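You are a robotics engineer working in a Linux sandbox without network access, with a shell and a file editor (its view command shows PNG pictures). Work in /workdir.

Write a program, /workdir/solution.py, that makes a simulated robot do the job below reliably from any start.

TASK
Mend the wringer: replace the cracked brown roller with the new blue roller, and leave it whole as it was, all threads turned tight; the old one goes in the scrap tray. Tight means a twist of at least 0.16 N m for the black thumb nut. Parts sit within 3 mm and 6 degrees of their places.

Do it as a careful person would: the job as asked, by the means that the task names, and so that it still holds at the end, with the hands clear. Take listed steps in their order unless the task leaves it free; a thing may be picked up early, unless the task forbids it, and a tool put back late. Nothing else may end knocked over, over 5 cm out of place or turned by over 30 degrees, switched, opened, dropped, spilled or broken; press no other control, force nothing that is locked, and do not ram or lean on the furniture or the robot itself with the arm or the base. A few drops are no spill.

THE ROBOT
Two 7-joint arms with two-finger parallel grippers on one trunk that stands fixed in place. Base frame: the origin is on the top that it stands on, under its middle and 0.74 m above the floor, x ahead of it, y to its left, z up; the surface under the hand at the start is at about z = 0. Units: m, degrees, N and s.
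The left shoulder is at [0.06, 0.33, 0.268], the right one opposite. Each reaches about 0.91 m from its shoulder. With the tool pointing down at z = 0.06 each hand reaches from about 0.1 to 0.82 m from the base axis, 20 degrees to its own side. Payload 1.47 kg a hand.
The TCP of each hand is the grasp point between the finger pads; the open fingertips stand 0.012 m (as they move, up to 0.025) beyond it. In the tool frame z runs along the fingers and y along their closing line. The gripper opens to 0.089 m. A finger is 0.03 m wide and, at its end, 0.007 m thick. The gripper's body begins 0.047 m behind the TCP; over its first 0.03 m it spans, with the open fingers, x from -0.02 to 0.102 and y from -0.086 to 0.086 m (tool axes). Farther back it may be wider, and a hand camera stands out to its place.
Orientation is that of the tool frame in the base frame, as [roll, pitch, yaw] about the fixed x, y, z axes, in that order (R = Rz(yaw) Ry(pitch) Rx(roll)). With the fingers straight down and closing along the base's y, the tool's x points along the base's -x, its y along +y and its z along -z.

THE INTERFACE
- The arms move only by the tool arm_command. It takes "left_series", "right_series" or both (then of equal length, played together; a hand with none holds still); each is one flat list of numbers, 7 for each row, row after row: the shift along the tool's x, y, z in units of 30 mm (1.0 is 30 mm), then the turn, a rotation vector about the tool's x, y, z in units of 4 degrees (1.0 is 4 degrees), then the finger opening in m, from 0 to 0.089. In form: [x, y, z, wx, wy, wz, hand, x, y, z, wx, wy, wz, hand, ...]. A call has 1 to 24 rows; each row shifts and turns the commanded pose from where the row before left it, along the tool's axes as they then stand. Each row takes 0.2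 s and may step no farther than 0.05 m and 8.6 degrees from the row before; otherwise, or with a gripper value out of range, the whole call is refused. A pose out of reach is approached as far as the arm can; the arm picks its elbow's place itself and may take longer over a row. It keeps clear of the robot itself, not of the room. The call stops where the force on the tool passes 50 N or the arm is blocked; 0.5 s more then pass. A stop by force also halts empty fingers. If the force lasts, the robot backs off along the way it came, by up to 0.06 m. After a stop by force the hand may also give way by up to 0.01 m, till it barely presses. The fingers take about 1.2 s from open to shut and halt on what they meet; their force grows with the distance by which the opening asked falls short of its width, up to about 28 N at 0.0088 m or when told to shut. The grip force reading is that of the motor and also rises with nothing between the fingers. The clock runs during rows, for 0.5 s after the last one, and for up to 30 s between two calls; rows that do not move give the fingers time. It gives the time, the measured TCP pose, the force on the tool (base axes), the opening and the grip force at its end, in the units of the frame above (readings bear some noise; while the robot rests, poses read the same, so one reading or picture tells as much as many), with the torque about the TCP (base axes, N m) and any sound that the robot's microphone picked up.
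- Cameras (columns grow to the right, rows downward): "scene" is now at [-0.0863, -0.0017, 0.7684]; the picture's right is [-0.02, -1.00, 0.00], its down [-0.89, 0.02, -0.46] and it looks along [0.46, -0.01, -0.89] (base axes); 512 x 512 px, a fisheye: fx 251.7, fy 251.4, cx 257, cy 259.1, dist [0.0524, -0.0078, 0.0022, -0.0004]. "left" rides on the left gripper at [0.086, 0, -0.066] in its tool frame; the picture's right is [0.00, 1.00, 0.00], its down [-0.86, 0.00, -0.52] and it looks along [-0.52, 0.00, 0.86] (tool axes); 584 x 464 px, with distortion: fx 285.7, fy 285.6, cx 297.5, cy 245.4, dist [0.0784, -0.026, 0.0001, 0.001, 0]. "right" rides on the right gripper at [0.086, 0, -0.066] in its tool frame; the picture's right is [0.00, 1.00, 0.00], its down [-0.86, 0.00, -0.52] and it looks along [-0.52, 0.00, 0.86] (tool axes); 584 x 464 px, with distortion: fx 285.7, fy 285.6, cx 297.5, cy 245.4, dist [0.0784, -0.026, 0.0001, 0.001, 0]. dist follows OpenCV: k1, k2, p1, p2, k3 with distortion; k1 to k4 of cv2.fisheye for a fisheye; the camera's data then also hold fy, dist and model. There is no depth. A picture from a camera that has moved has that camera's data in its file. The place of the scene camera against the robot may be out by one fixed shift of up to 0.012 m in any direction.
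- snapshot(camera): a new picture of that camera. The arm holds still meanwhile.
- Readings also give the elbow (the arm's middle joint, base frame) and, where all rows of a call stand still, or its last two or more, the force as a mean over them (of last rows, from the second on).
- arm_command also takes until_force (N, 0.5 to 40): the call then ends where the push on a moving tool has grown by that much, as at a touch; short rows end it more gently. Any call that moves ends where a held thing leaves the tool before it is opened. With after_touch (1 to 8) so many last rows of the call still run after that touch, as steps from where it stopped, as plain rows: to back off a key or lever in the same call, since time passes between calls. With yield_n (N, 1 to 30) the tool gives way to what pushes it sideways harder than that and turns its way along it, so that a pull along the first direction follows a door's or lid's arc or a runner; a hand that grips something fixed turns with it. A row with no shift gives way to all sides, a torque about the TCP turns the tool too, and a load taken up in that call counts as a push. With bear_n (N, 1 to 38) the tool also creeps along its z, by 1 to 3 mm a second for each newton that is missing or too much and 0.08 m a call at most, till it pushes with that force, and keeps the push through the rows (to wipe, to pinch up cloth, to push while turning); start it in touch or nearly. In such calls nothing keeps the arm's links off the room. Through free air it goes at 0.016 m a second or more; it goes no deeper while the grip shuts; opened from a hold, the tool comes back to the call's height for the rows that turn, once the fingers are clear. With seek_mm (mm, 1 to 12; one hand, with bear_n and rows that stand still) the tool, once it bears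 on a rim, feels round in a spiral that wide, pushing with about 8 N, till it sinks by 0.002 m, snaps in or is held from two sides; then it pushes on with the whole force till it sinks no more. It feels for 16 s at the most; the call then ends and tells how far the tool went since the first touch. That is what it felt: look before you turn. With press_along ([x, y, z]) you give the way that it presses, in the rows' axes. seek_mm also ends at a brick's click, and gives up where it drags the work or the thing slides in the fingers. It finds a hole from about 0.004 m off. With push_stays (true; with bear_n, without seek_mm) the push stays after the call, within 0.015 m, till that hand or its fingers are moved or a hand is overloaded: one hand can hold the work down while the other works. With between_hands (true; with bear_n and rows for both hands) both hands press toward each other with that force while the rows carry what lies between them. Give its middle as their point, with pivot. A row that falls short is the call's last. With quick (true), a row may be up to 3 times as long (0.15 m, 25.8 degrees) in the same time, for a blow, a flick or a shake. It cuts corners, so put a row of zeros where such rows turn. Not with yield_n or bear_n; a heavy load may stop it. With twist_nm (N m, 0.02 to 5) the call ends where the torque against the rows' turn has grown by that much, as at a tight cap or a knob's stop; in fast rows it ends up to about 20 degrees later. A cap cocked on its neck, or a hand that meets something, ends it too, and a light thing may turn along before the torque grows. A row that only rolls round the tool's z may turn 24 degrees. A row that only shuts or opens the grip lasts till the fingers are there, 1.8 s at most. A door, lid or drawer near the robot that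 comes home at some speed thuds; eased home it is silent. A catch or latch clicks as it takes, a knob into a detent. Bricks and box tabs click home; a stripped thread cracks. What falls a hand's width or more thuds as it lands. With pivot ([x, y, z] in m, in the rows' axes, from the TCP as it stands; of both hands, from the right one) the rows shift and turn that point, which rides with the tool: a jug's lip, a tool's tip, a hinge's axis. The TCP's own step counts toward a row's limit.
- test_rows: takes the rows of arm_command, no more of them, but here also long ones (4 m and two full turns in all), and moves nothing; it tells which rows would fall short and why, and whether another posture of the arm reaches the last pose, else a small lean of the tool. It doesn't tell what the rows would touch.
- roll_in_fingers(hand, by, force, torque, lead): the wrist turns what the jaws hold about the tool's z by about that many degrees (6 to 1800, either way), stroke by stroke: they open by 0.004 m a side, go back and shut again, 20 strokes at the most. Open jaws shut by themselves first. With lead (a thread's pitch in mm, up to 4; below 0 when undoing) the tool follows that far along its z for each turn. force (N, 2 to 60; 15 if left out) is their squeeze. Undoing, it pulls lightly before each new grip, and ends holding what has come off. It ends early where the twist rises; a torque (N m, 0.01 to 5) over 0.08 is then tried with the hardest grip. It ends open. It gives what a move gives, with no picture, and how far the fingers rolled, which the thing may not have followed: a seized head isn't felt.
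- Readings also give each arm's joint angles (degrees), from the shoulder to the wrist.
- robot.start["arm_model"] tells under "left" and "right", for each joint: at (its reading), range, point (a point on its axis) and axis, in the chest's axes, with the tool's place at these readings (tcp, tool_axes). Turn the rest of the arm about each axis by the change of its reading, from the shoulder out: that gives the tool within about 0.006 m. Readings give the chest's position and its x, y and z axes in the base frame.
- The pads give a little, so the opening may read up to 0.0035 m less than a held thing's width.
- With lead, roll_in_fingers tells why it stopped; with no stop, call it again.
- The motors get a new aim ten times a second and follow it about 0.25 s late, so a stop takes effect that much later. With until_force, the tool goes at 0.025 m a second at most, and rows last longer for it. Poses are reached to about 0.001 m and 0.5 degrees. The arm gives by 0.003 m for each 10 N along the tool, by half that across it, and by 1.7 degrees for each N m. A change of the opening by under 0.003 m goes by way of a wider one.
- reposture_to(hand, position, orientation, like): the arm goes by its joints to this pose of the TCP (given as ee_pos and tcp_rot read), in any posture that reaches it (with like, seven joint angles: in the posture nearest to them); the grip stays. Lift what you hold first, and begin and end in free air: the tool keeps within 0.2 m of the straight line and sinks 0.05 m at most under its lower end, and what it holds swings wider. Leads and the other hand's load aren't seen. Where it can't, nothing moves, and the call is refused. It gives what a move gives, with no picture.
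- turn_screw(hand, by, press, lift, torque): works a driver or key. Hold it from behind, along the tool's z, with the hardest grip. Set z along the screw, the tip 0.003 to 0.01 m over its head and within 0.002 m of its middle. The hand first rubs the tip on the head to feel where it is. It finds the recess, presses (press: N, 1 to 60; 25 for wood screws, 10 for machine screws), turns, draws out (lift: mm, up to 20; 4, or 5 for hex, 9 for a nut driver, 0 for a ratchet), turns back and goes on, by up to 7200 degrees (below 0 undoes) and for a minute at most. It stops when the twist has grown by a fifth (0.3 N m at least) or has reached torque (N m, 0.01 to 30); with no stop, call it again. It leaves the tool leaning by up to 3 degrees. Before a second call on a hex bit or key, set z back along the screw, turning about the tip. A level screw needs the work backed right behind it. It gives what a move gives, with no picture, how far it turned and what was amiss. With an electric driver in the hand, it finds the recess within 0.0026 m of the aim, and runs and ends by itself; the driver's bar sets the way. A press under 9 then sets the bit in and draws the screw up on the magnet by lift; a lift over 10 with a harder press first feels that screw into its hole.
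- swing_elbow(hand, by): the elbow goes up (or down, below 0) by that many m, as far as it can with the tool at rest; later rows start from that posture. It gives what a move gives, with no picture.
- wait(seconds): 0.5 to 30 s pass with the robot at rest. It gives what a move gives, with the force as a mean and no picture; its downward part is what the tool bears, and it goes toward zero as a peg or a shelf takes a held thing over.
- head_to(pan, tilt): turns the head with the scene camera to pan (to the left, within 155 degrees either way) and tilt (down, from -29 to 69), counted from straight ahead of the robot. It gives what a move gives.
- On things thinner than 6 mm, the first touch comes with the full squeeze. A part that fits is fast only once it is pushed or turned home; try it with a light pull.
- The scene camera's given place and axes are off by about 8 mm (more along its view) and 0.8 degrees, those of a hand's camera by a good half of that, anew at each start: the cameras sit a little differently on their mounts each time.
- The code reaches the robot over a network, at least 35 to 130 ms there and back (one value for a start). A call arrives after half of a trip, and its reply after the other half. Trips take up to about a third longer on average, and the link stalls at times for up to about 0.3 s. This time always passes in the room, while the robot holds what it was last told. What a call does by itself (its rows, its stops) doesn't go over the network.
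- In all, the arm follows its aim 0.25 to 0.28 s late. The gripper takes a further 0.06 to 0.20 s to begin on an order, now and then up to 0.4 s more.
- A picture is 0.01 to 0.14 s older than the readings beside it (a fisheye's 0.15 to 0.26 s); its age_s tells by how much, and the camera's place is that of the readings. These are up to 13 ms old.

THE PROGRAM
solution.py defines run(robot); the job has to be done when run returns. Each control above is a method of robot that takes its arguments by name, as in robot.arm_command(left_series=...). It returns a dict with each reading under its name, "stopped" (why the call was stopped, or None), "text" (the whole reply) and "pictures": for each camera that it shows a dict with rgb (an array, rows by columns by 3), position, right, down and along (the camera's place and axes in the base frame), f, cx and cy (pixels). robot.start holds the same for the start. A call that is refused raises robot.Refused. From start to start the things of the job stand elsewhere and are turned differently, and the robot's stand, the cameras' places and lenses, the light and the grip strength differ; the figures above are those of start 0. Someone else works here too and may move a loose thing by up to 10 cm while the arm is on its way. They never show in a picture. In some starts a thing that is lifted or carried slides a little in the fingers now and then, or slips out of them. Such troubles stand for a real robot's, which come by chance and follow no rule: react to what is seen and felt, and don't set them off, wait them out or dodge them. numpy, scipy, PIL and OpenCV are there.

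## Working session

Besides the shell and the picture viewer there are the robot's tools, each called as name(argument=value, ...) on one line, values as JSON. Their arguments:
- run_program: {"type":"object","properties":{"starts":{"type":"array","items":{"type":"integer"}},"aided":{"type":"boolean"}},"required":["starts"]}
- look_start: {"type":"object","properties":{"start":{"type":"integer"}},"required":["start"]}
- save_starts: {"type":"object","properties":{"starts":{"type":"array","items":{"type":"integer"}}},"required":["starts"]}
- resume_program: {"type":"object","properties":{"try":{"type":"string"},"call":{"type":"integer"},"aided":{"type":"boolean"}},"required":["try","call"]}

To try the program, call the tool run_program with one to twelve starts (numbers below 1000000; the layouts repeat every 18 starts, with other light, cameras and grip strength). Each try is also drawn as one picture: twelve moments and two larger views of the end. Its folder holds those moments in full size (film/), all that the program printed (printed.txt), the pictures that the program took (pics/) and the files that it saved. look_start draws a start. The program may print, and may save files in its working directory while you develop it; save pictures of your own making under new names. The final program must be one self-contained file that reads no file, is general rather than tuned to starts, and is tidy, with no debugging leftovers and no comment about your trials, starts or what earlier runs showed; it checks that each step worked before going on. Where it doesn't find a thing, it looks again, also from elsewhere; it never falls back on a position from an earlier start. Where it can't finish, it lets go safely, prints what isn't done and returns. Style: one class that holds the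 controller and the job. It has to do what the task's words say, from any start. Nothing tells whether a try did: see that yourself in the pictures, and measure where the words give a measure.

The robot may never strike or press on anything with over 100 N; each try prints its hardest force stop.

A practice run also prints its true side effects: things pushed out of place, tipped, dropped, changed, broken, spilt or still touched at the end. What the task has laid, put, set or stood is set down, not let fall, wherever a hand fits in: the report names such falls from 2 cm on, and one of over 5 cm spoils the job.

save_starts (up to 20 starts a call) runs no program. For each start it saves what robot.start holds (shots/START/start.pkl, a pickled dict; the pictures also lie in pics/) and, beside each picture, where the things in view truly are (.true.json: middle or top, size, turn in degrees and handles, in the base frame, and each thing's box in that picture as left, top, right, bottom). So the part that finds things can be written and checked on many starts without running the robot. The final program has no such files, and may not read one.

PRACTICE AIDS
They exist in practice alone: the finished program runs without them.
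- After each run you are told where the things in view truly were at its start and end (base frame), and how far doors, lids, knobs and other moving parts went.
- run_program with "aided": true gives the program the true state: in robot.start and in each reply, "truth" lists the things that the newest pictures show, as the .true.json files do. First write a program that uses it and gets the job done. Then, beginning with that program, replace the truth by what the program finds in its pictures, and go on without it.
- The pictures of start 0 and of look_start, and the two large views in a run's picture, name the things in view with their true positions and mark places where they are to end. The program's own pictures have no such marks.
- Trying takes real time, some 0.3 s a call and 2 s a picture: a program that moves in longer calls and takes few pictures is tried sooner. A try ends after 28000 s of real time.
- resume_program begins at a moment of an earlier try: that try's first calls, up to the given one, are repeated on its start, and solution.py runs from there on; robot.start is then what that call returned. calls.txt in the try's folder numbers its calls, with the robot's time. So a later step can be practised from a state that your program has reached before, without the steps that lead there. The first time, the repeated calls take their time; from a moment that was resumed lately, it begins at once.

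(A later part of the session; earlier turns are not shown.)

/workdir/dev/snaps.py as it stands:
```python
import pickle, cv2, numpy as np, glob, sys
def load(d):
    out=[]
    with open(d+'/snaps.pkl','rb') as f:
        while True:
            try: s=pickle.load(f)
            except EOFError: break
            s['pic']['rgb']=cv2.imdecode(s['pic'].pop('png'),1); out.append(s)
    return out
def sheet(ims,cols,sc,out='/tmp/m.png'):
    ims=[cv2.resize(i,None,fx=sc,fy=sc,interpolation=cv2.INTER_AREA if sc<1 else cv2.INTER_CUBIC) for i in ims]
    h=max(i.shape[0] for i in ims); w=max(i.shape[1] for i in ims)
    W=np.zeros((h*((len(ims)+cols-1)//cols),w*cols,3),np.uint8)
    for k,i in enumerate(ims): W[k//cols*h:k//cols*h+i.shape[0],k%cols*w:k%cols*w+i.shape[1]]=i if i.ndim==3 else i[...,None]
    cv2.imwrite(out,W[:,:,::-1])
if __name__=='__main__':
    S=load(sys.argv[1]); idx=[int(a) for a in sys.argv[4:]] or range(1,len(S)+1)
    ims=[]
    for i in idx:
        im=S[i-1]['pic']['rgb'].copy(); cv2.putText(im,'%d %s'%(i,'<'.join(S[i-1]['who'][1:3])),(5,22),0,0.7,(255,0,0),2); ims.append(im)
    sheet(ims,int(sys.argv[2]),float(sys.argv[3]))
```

View /workdir/runs/032_start363/film.png

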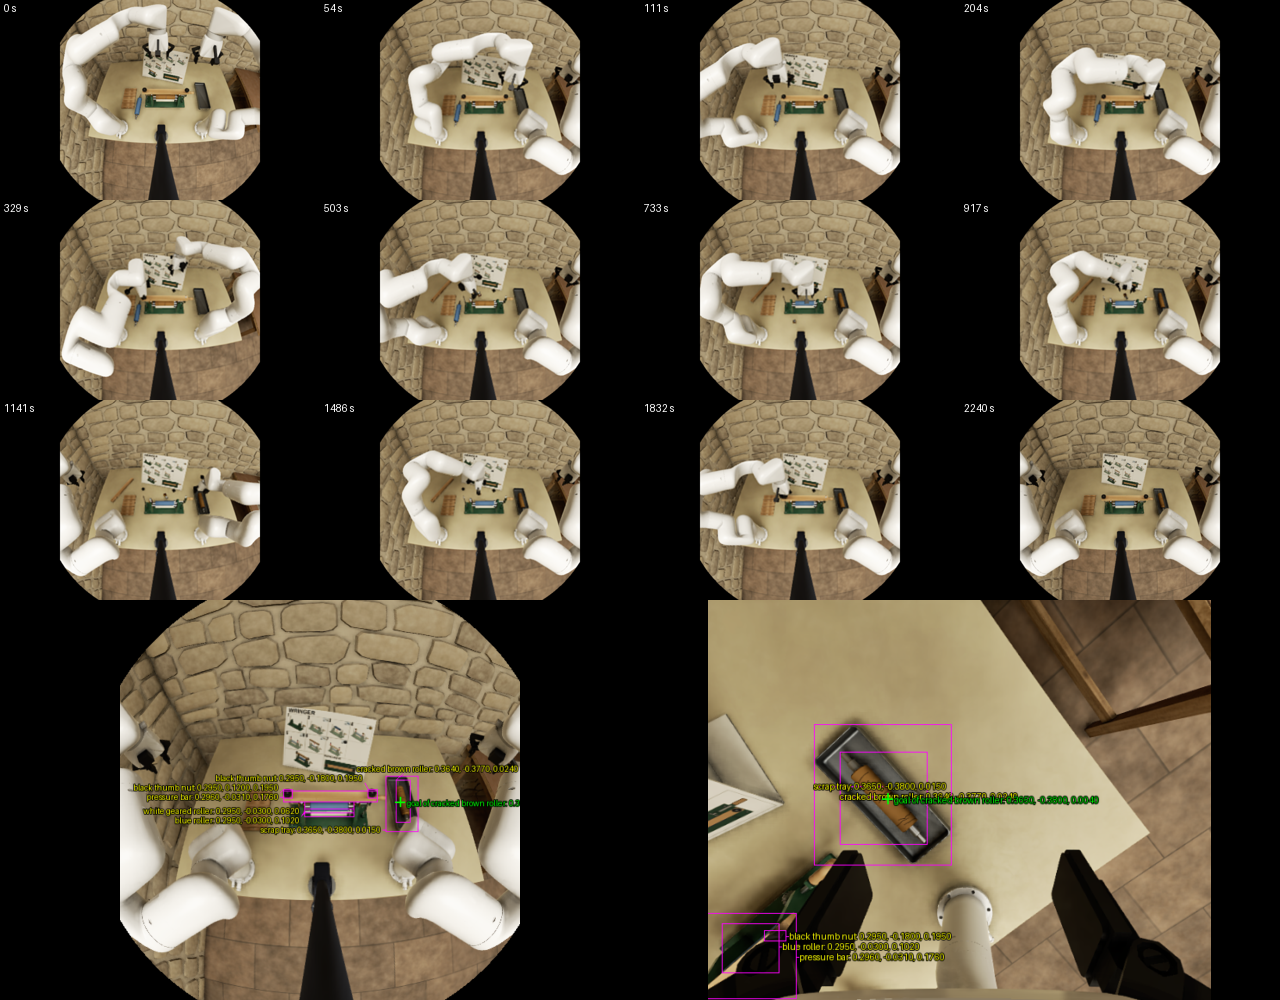

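```bash
cd /workdir && for s in 360 361 362 363 364 365 366 367 368 369 370 371; do echo "$s: $(ls runs/032_start$s/pics/*.png | wc -l) pics; $(ls runs/032_start$s/pics/*.png | tail -1)"; done; ls runs/032_start363/pics | head -30; cat runs/032_start363/pics/$(ls runs/032_start363/pics | grep json | sed -n 40p); ls runs/032_start363/film
```

```text
360: 119 pics; runs/032_start360/pics/868_right.png
361: 85 pics; runs/032_start361/pics/763_left.png
362: 85 pics; runs/032_start362/pics/692_left.png
363: 137 pics; runs/032_start363/pics/970_left.png
364: 110 pics; runs/032_start364/pics/785_right.png
365: 89 pics; runs/032_start365/pics/718_right.png
366: 86 pics; runs/032_start366/pics/678_right.png
367: 85 pics; runs/032_start367/pics/678_right.png
368: 85 pics; runs/032_start368/pics/680_left.png
369: 86 pics; runs/032_start369/pics/682_left.png
370: 106 pics; runs/032_start370/pics/836_left.png
371: 93 pics; runs/032_start371/pics/676_left.png
000_left.json
000_left.png
000_right.json
000_right.png
000_scene.json
000_scene.png
012_left.json
012_left.png
015_left.json
015_left.png
017_left.json
017_left.png
020_left.json
020_left.png
022_right.json
022_right.png
024_right.json
024_right.png
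027_right.json
027_right.png
029_right.json
029_right.png
031_scene.json
031_scene.png
037_left.json
037_left.png
039_left.json
039_left.png
042_left.json
042_left.png
{"position": [0.4151, -0.0785, 0.2372], "right": [0.5683, 0.8227, -0.0039], "down": [0.7072, -0.4861, 0.5132], "along": [0.4204, -0.2944, -0.8582], "f": 285.7, "cx": 297.5, "cy": 245.4, "fy": 285.6, "dist": [0.0784, -0.026, 0.0001, 0.001, 0], "model": "radial", "age_s": 0.045}00_0s.png
01_54s.png
02_111s.png
03_204s.png
04_329s.png
05_503s.png
06_733s.png
07_917s.png
08_1141s.png
09_1486s.png
10_1832s.png
11_2240s.png
```

```bash
cd /workdir && cat > dev/endcheck.py <<'E'
import sys,glob,json,cv2,numpy as np
C={0:(.295,-.03),3:(.295,-.03),4:(.245,.02),7:(.245,.07),11:(.295,.22)}
for k in (1,10,12,14,15): C[k]=(.195,.32)
for k in (2,8,9,17): C[k]=(.295,.32)
for k in (5,6,13,16): C[k]=(.295,.02)
rows=[]
for d in sys.argv[1:]:
    s=int(d.split('start')[-1]); c=C[s%18]
    fs=[f for f in sorted(glob.glob(d+'/pics/*.json'),key=lambda f:__import__('os').path.getmtime(f)) if 'true' not in f and 'scene' not in f]
    fs=sorted(fs,key=lambda f:int(f.split('/')[-1].split('_')[0]))
    tiles=[]
    for dy in (.105,-.105):
        P=np.array([c[0],c[1]+dy,.14]); cand=[]
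        for f in fs[-22:]:
            j=json.load(open(f)); v=P-j['position']; x,y,z=(v@j[k] for k in('right','down','along'))
            if z<=0: continue
            r2=(x*x+y*y)/z/z; sc=1+j['dist'][0]*r2+j['dist'][1]*r2*r2
            u,w=j['cx']+j['f']*x/z*sc,j['cy']+j['fy']*y/z*sc
            if 25<u<560 and 25<w<400 and r2<1.3: cand.append((abs(v[0])/np.linalg.norm(v)**1.5,f,u,w,z,np.sign(v[0])))
        cand.sort(reverse=True)
        for _,f,u,w,z,sg in (cand+cand)[:3]:
            im=cv2.imread(f[:-4]+'png'); h=int(286*.05/z)
            t=cv2.resize(cv2.getRectSubPix(im,(2*h,2*h),(u,w)),(200,200),interpolation=cv2.INTER_CUBIC)
            t=np.uint8(255*(t/255.)**.7)
            cv2.putText(t,'%d %s %s'%(s,'+' if dy>0 else '-',f.split('/')[-1][:4]),(3,15),0,.5,(0,0,255),1); tiles.append(t)
    rows.append(np.hstack(tiles))
cv2.imwrite('/tmp/m.png',np.vstack(rows))
E
python3 dev/endcheck.py runs/032_start36[0-5]
```

```text
(no output)
```

View /tmp/m.png

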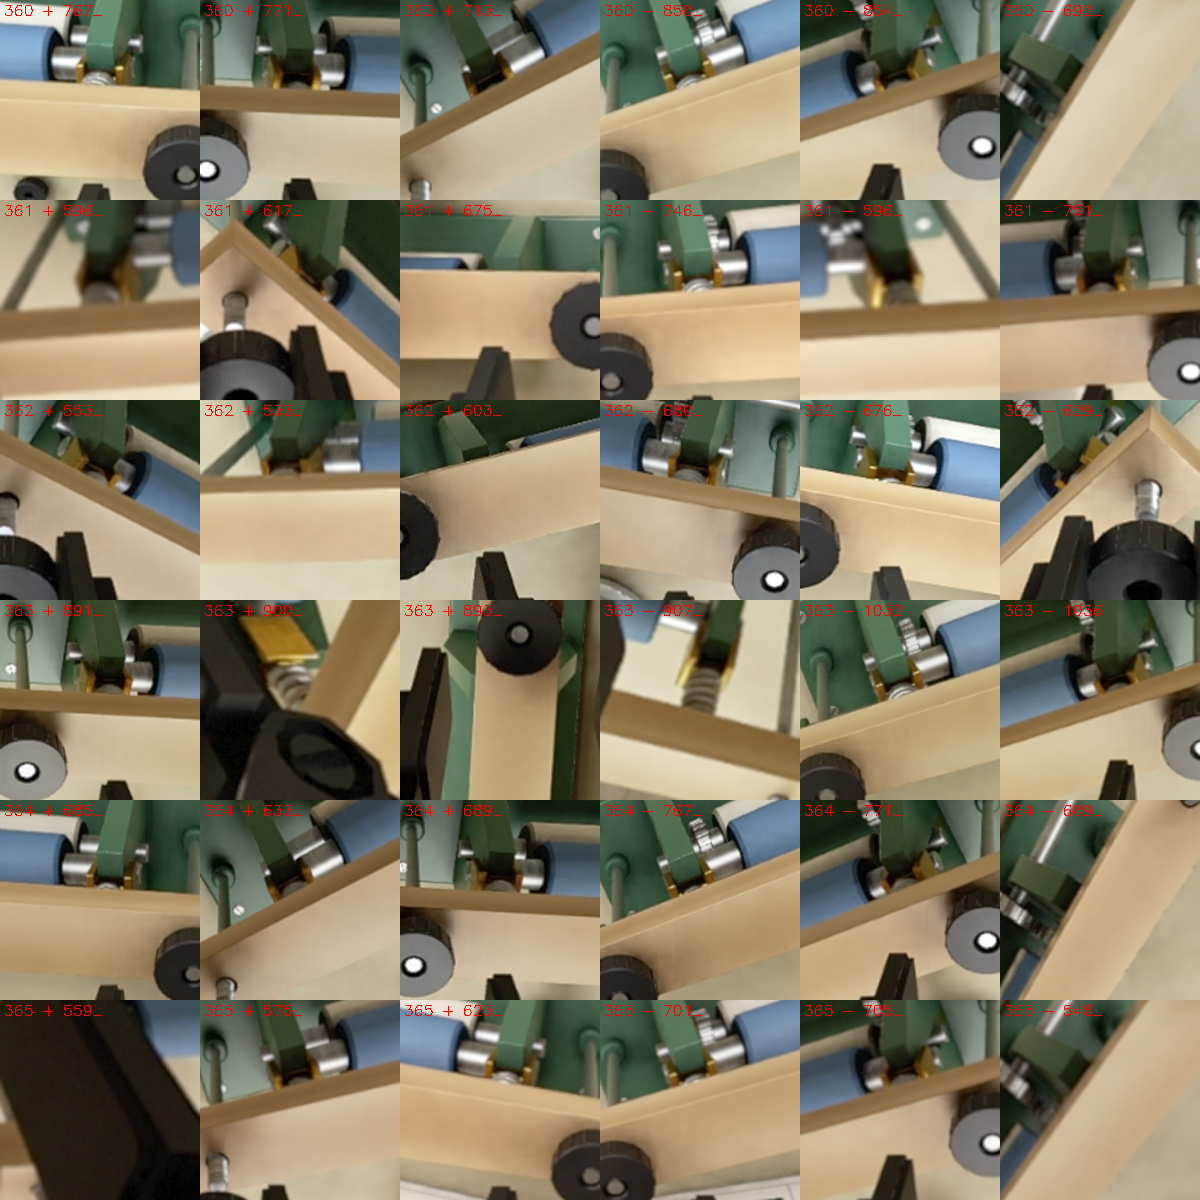

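```bash
cd /workdir && python3 dev/endcheck.py runs/032_start36[6-9] runs/032_start37[01]
```

```text
(no output)
```

View /tmp/m.png

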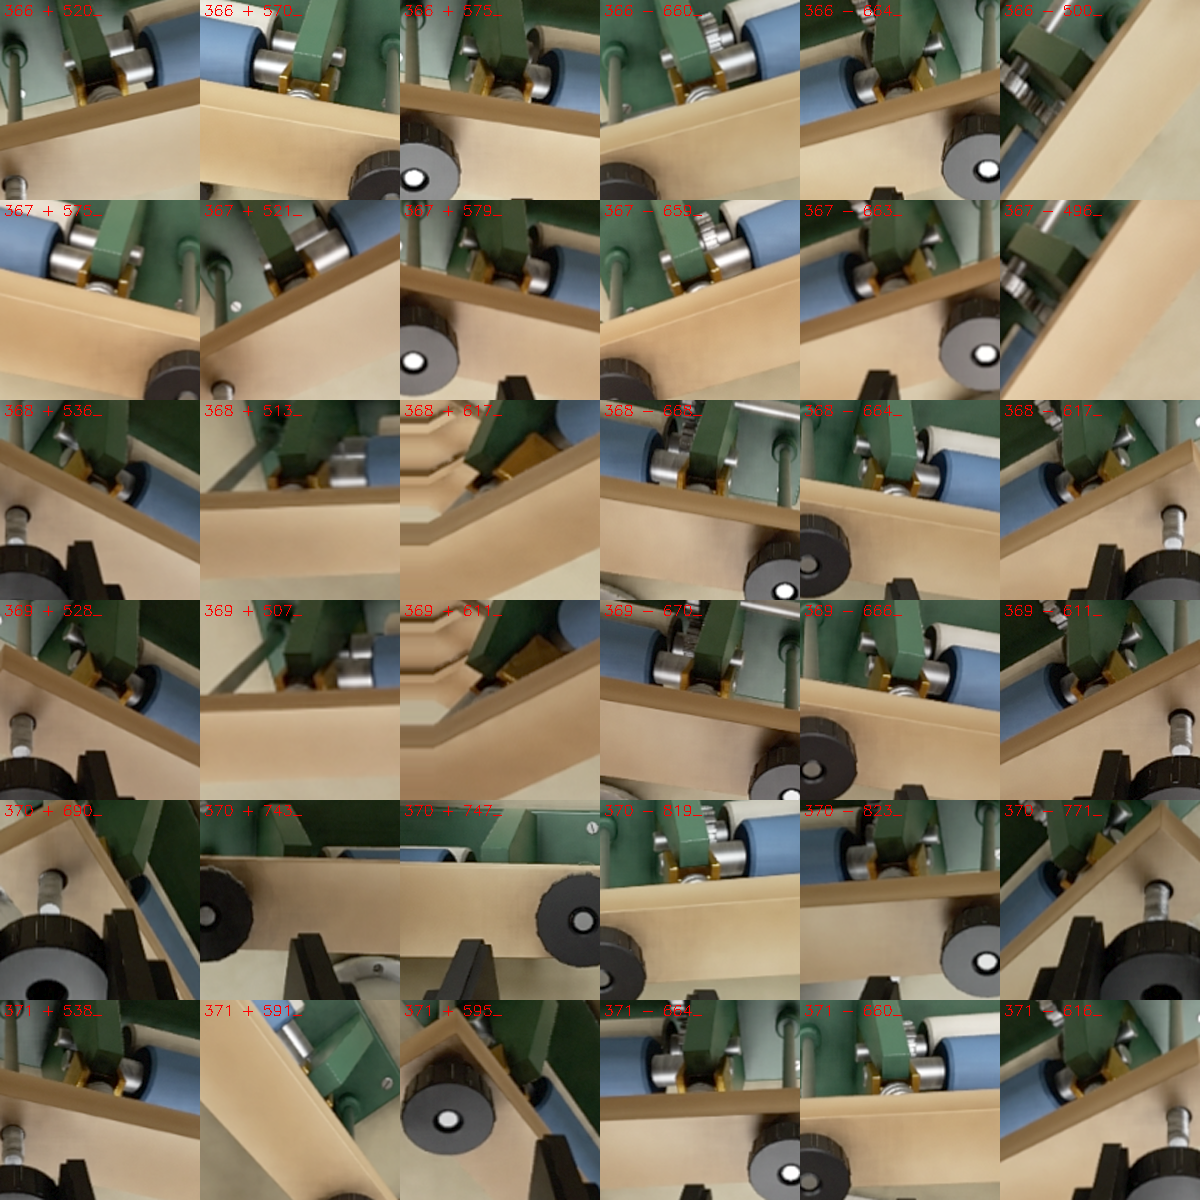

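```bash
cd /workdir && cat > dev/seq.py <<'E'
import sys,glob,cv2,numpy as np
d,a,b,cols,sc=sys.argv[1],int(sys.argv[2]),int(sys.argv[3]),int(sys.argv[4]),float(sys.argv[5])
fs=sorted([f for f in glob.glob(d+'/pics/*.png')],key=lambda f:int(f.split('/')[-1].split('_')[0]))[a:b]
T=[]
for f in fs:
    t=cv2.resize(cv2.imread(f),(int(584*sc),int(464*sc)),interpolation=cv2.INTER_AREA); cv2.putText(t,f.split('/')[-1][:-4],(3,13),0,.45,(0,0,255),1); T.append(t)
while len(T)%cols: T.append(T[0]*0)
cv2.imwrite('/tmp/m.png',np.vstack([np.hstack(T[i:i+cols]) for i in range(0,len(T),cols)]))
E
python3 dev/seq.py runs/032_start363 50 120 10 0.3
```

```text
(no output)
```

View /tmp/m.png

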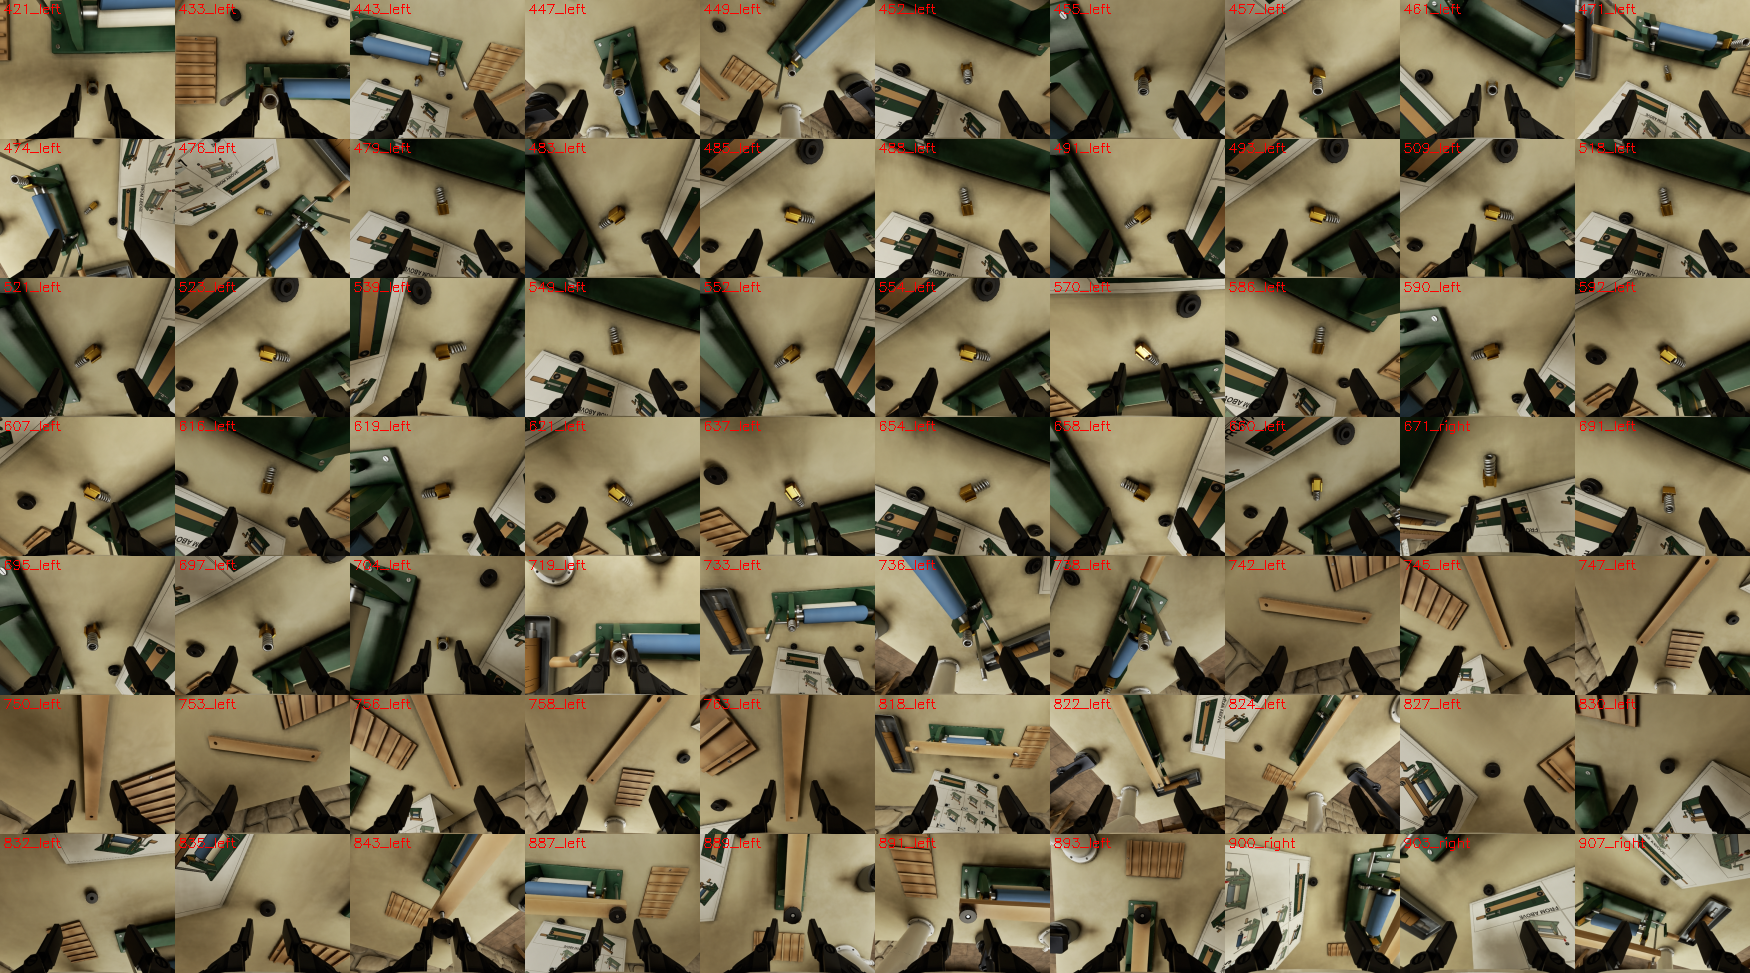

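```bash
cd /workdir && python3 dev/seq.py runs/032_start360 28 108 10 0.3 && cp /tmp/m.png /tmp/a.png && python3 dev/seq.py runs/032_start364 28 98 10 0.3 && cp /tmp/m.png /tmp/b.png && python3 dev/seq.py runs/032_start370 28 98 10 0.3 && cp /tmp/m.png /tmp/c.png
```

```text
(no output)
```

View /tmp/a.png

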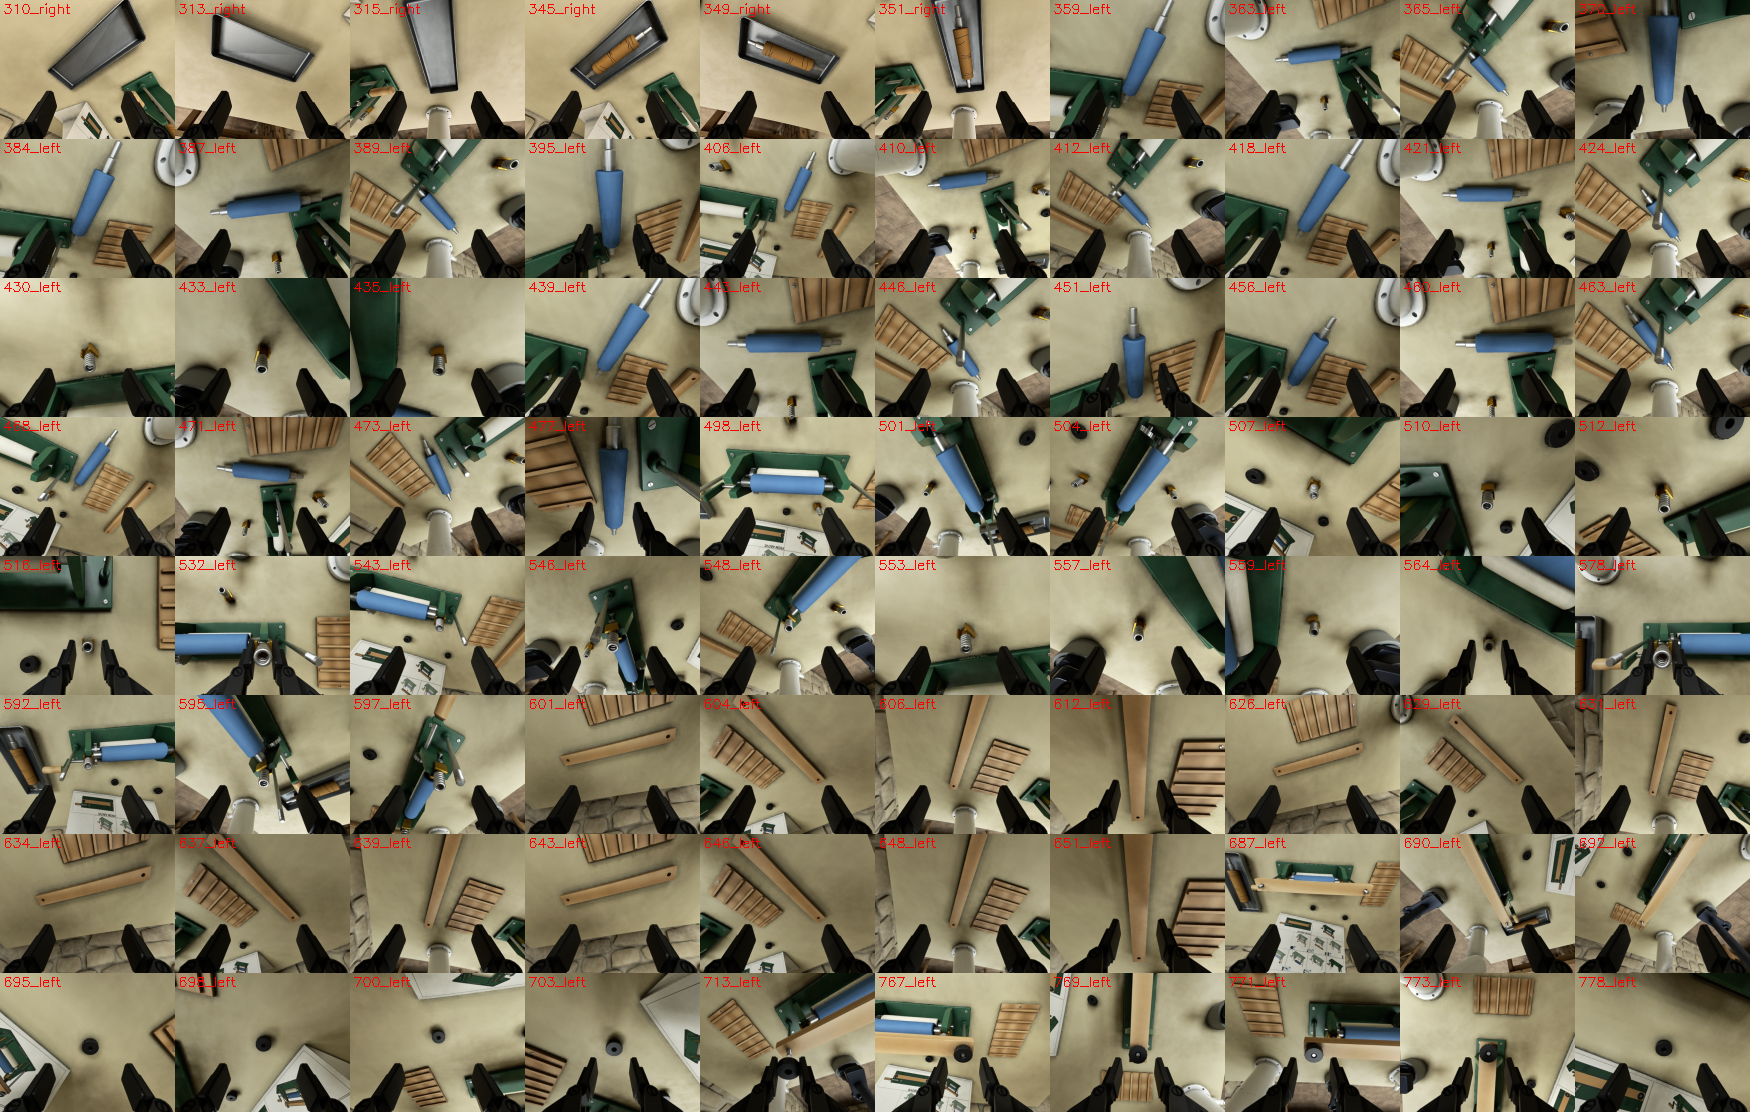

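View /tmp/b.png

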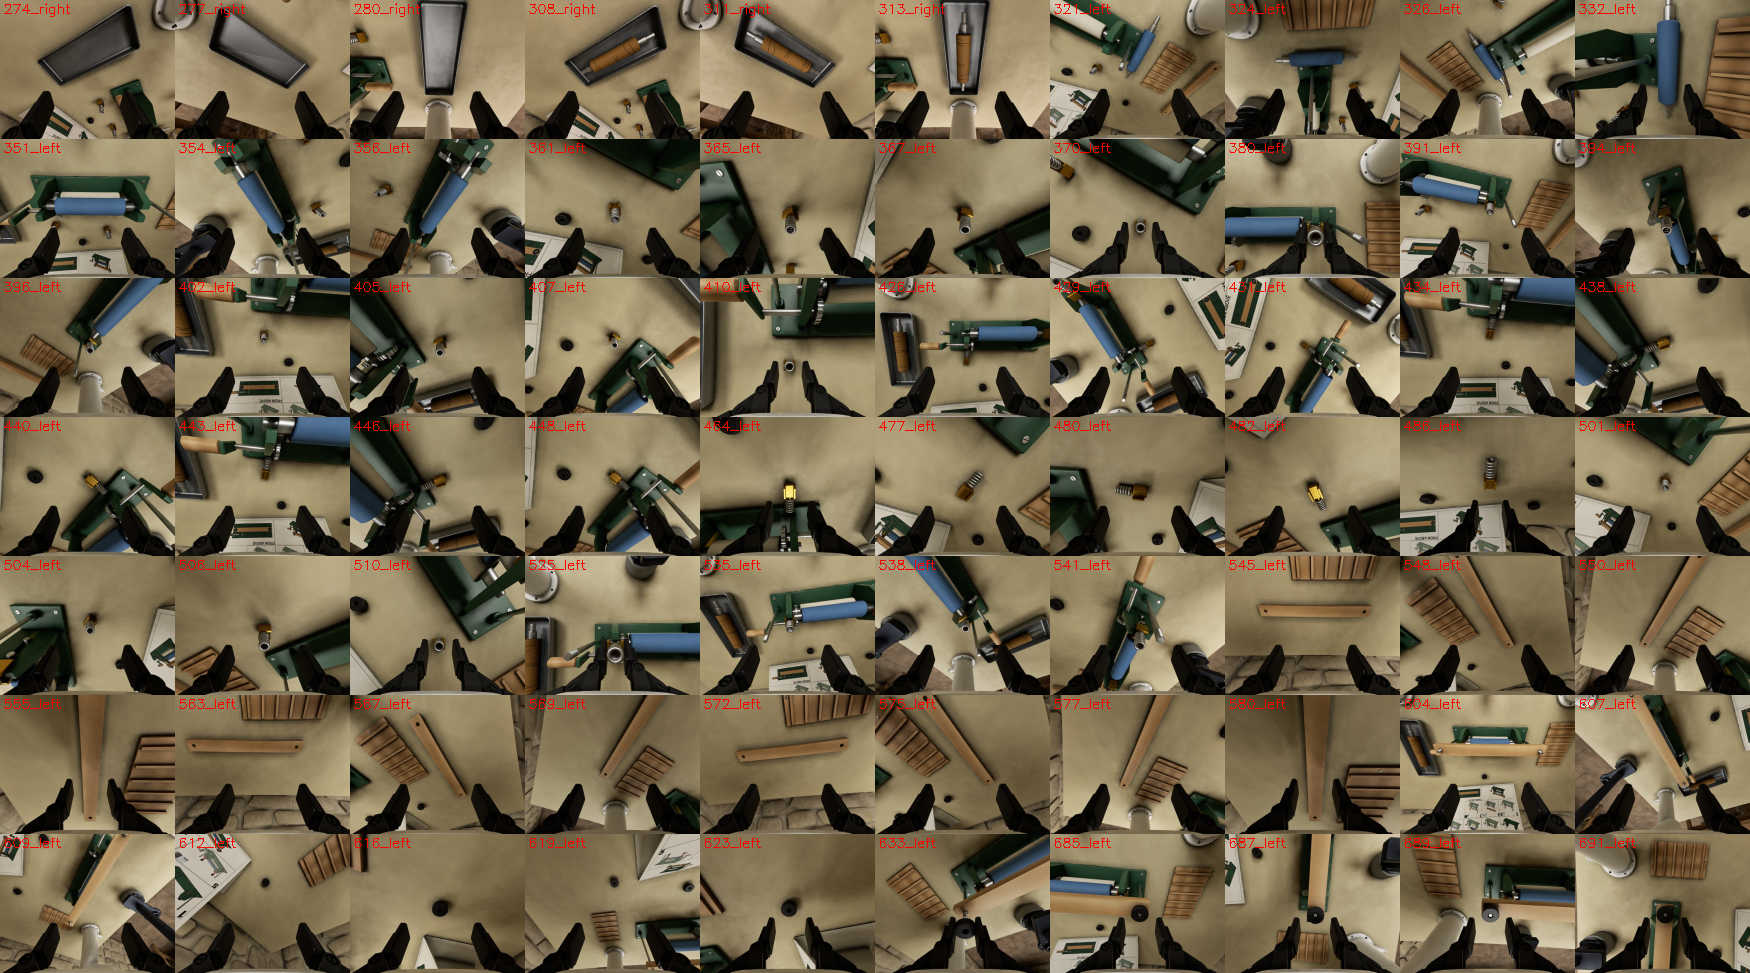

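View /tmp/c.png

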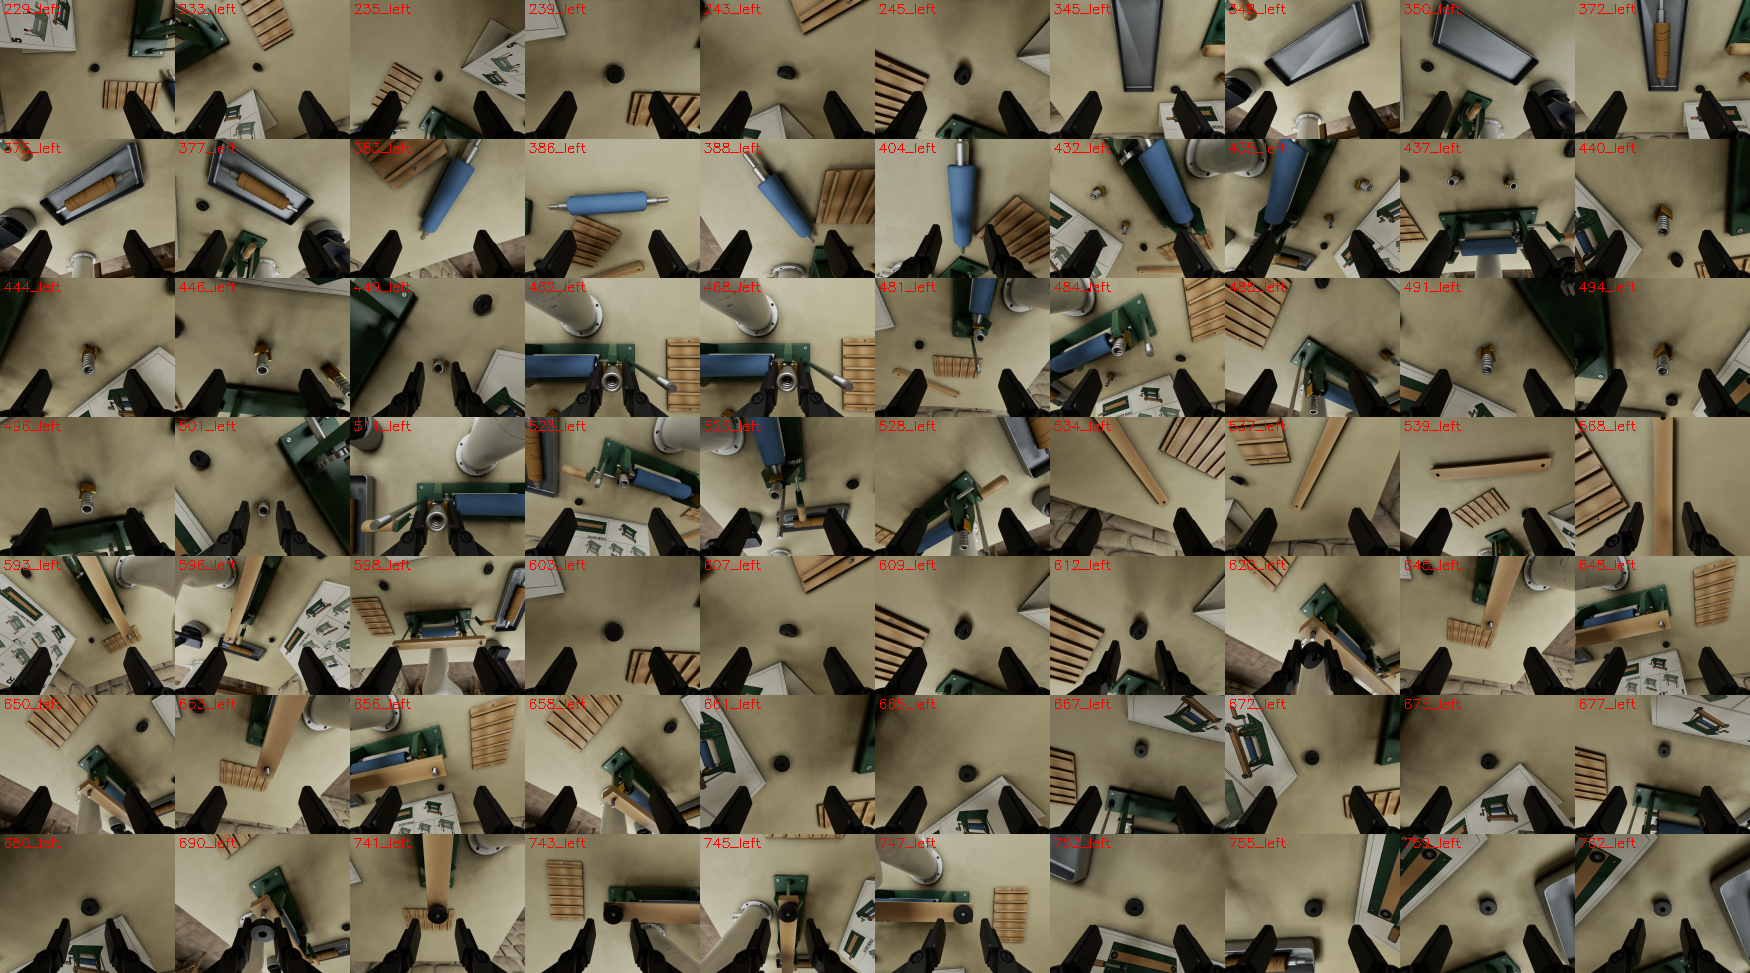

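```bash
cd /workdir && python3 - <<'E'
import cv2,numpy as np,json
T=[]
for n,(u,v) in {239:(297,245),243:(297,245),245:(297,245),603:(297,245),607:(297,245),609:(297,245),612:(297,245),620:(292,340)}.items():
    im=cv2.imread('runs/032_start370/pics/%03d_left.png'%n); t=cv2.resize(cv2.getRectSubPix(im,(160,160),(u,v)),(400,400),interpolation=cv2.INTER_CUBIC); t=np.uint8(255*(t/255.)**.6); cv2.putText(t,str(n),(5,25),0,.8,(0,0,255),2); T.append(t)
    print(n,json.load(open('runs/032_start370/pics/%03d_left.json'%n))['position'])
cv2.imwrite('/tmp/m.png',np.vstack([np.hstack(T[:4]),np.hstack(T[4:])]))
E
grep -n snapshot runs/032_start370/calls.txt | sed -n 78,90p; sed -n 555,600p runs/032_start370/calls.txt | tr '\n' ';'; cat dev/off.py; cat dev/mkres.sh
```

```text
239 [0.3912, 0.4486, 0.1458]
243 [0.3108, 0.575, 0.1465]
245 [0.4598, 0.5806, 0.1458]
603 [0.3891, 0.4461, 0.1431]
607 [0.3068, 0.574, 0.1462]
609 [0.4564, 0.5805, 0.1472]
612 [0.4559, 0.5813, 0.1469]
620 [0.2575, 0.5299, 0.309]
600:600 1132.3 s snapshot
602:602 1137.3 s snapshot
605:605 1146.1 s snapshot
608:608 1156.1 s snapshot
610:610 1161.1 s snapshot
615:615 1173.4 s snapshot
618:618 1183.4 s snapshot
620:620 1188.4 s snapshot
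623:623 1200.2 s snapshot
633:633 1215.8 s snapshot
682:682 1315.8 s snapshot
684:684 1319.3 s snapshot
686:686 1322.7 s snapshot
555 1056.9 s test_rows;556 1059.1 s arm_command;557 1059.2 s snapshot;558 1060.0 s arm_command;559 1063.0 s arm_command;560 1063.8 s arm_command;561 1064.6 s arm_command;562 1065.4 s arm_command;563 1066.8 s arm_command;564 1071.5 s arm_command;565 1071.5 s snapshot;566 1072.5 s arm_command;567 1073.3 s arm_command;568 1074.9 s arm_command;569 1076.0 s arm_command;570 1077.1 s arm_command;571 1078.3 s arm_command;572 1079.1 s arm_command;573 1080.5 s arm_command;574 1081.7 s arm_command;575 1082.8 s arm_command;576 1084.2 s arm_command;577 1085.0 s arm_command;578 1085.8 s arm_command;579 1086.5 s arm_command;580 1087.3 s arm_command;581 1088.7 s arm_command;582 1089.9 s arm_command;583 1091.0 s arm_command;584 1092.4 s arm_command;585 1093.6 s arm_command;586 1095.0 s arm_command;587 1097.6 s arm_command;588 1102.5 s arm_command;589 1102.6 s snapshot;590 1108.2 s arm_command;591 1111.6 s arm_command;592 1111.7 s snapshot;593 1116.7 s arm_command;594 1116.7 s snapshot;595 1118.3 s arm_command;596 1123.1 s arm_command;597 1123.2 s snapshot;598 1128.8 s arm_command;599 1132.2 s arm_command;600 1132.3 s snapshot;import sys, os, time, glob, pickle
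sys.path.insert(0,'/workdir/dev')
from snaps import load, sheet
src=''.join(open('/workdir/dev/%s.py'%n).read() for n in ('p1','p1b','p2','p3','p4','p5') if os.path.exists('/workdir/dev/%s.py'%n))
exec(compile(src,'main','exec'))
def note(*a): print('#',*[str(x).replace('np.float32','').replace('np.float64','') for x in a])
class Fake:
    class Refused(Exception): pass
    def __init__(s,d): s.start=pickle.load(open(d+'/start.pkl','rb')); s.S=load(d); s.i=0
    def snapshot(s,camera): x=s.S[s.i]; return dict(x['state'],pictures={x['camera']:x['pic']})
def opened(d):
    r=Fake(d); w=WringerRepair(r)
    def view(n):
        r.i=n-1; w.state=r.S[n-1]['state']; w.__dict__.update({k:__import__('copy').deepcopy(x) for k,x in r.S[n-1].get('mem',{}).items() if x is not None and k!='resting'}); w.ground=np.float32(cv2.imdecode(r.S[n-1]['ground'],0))/500 if 'ground' in r.S[n-1] else w.ground; v=w.look(r.S[n-1]['camera']); v['truth']=r.S[n-1]['state'].get('truth'); v['who']=r.S[n-1]['who']; v['tool']=w.tool(v['camera']) if v['camera']!='scene' else None; return v
    [view(i) for i in range(1,10)]
    return w,view,r
def truths(r,name):
    return [t for s in [r.start]+[x['state'] for x in r.S] for t in s.get('truth') or [] if t['name']==name]
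def draw(w,v,kind,pose,size=None,sc=3):
    im=v['rgb'].copy(); im[~w.unhidden(v)]//=2; im[~w.unhidden(v),0]+=40
    p,n,f,wt=w.edges(v,MODELS[kind],pose,3); px=project(v,w.eye(v),placed(pose,p))
    im=cv2.resize(im,None,fx=sc,fy=sc,interpolation=cv2.INTER_CUBIC)
    for a,b,c in zip(px,f,wt):
        cv2.circle(im,tuple(np.round((a+.5)*sc-.5).astype(int)),1,(255,0,0),-1)
        if c>.3: cv2.circle(im,tuple(np.round((b+.5)*sc-.5).astype(int)),1,(0,255,0),-1)
    if size:
        c=np.nan_to_num(project(v,w.eye(v),placed(pose,np.concatenate(MODELS[kind].outlined).mean(0))),nan=200)
        im=cv2.getRectSubPix(im,(size*sc,size*sc),tuple(c*sc))
    return im
def fmt(T): return np.round(T[:3,3]*1000,1).tolist(), round(float(bearing_of(T[:3,0])),1)
def rechart(w,view,n):
    V=[view(i) for i in range(1,9)]; view(n); keep=dict(w.poses); m=dict(w.mount); c=set(w.calibrated)
    view(10); w.mount={k:np.eye(4) for k in w.mount}; w.poses={k:w.poses[k] for k in ('wringer','tray','new roller')}; w.chart(V)
    return view(n)
# sh dev/mkres.sh RUN SNAP 'python body with w' [MEMRUN]
cd /workdir; (grep -E "^def (fmt|note)" dev/devrun.py; echo "RUN='/workdir/runs/$1'; MEM='/workdir/runs/${4:-$1}'; SNAP=$2"; echo "def STEPS(w):"; echo "    $3"; cat dev/res_tail.py) > /tmp/res.py; sh dev/mk.sh /tmp/res.py
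```

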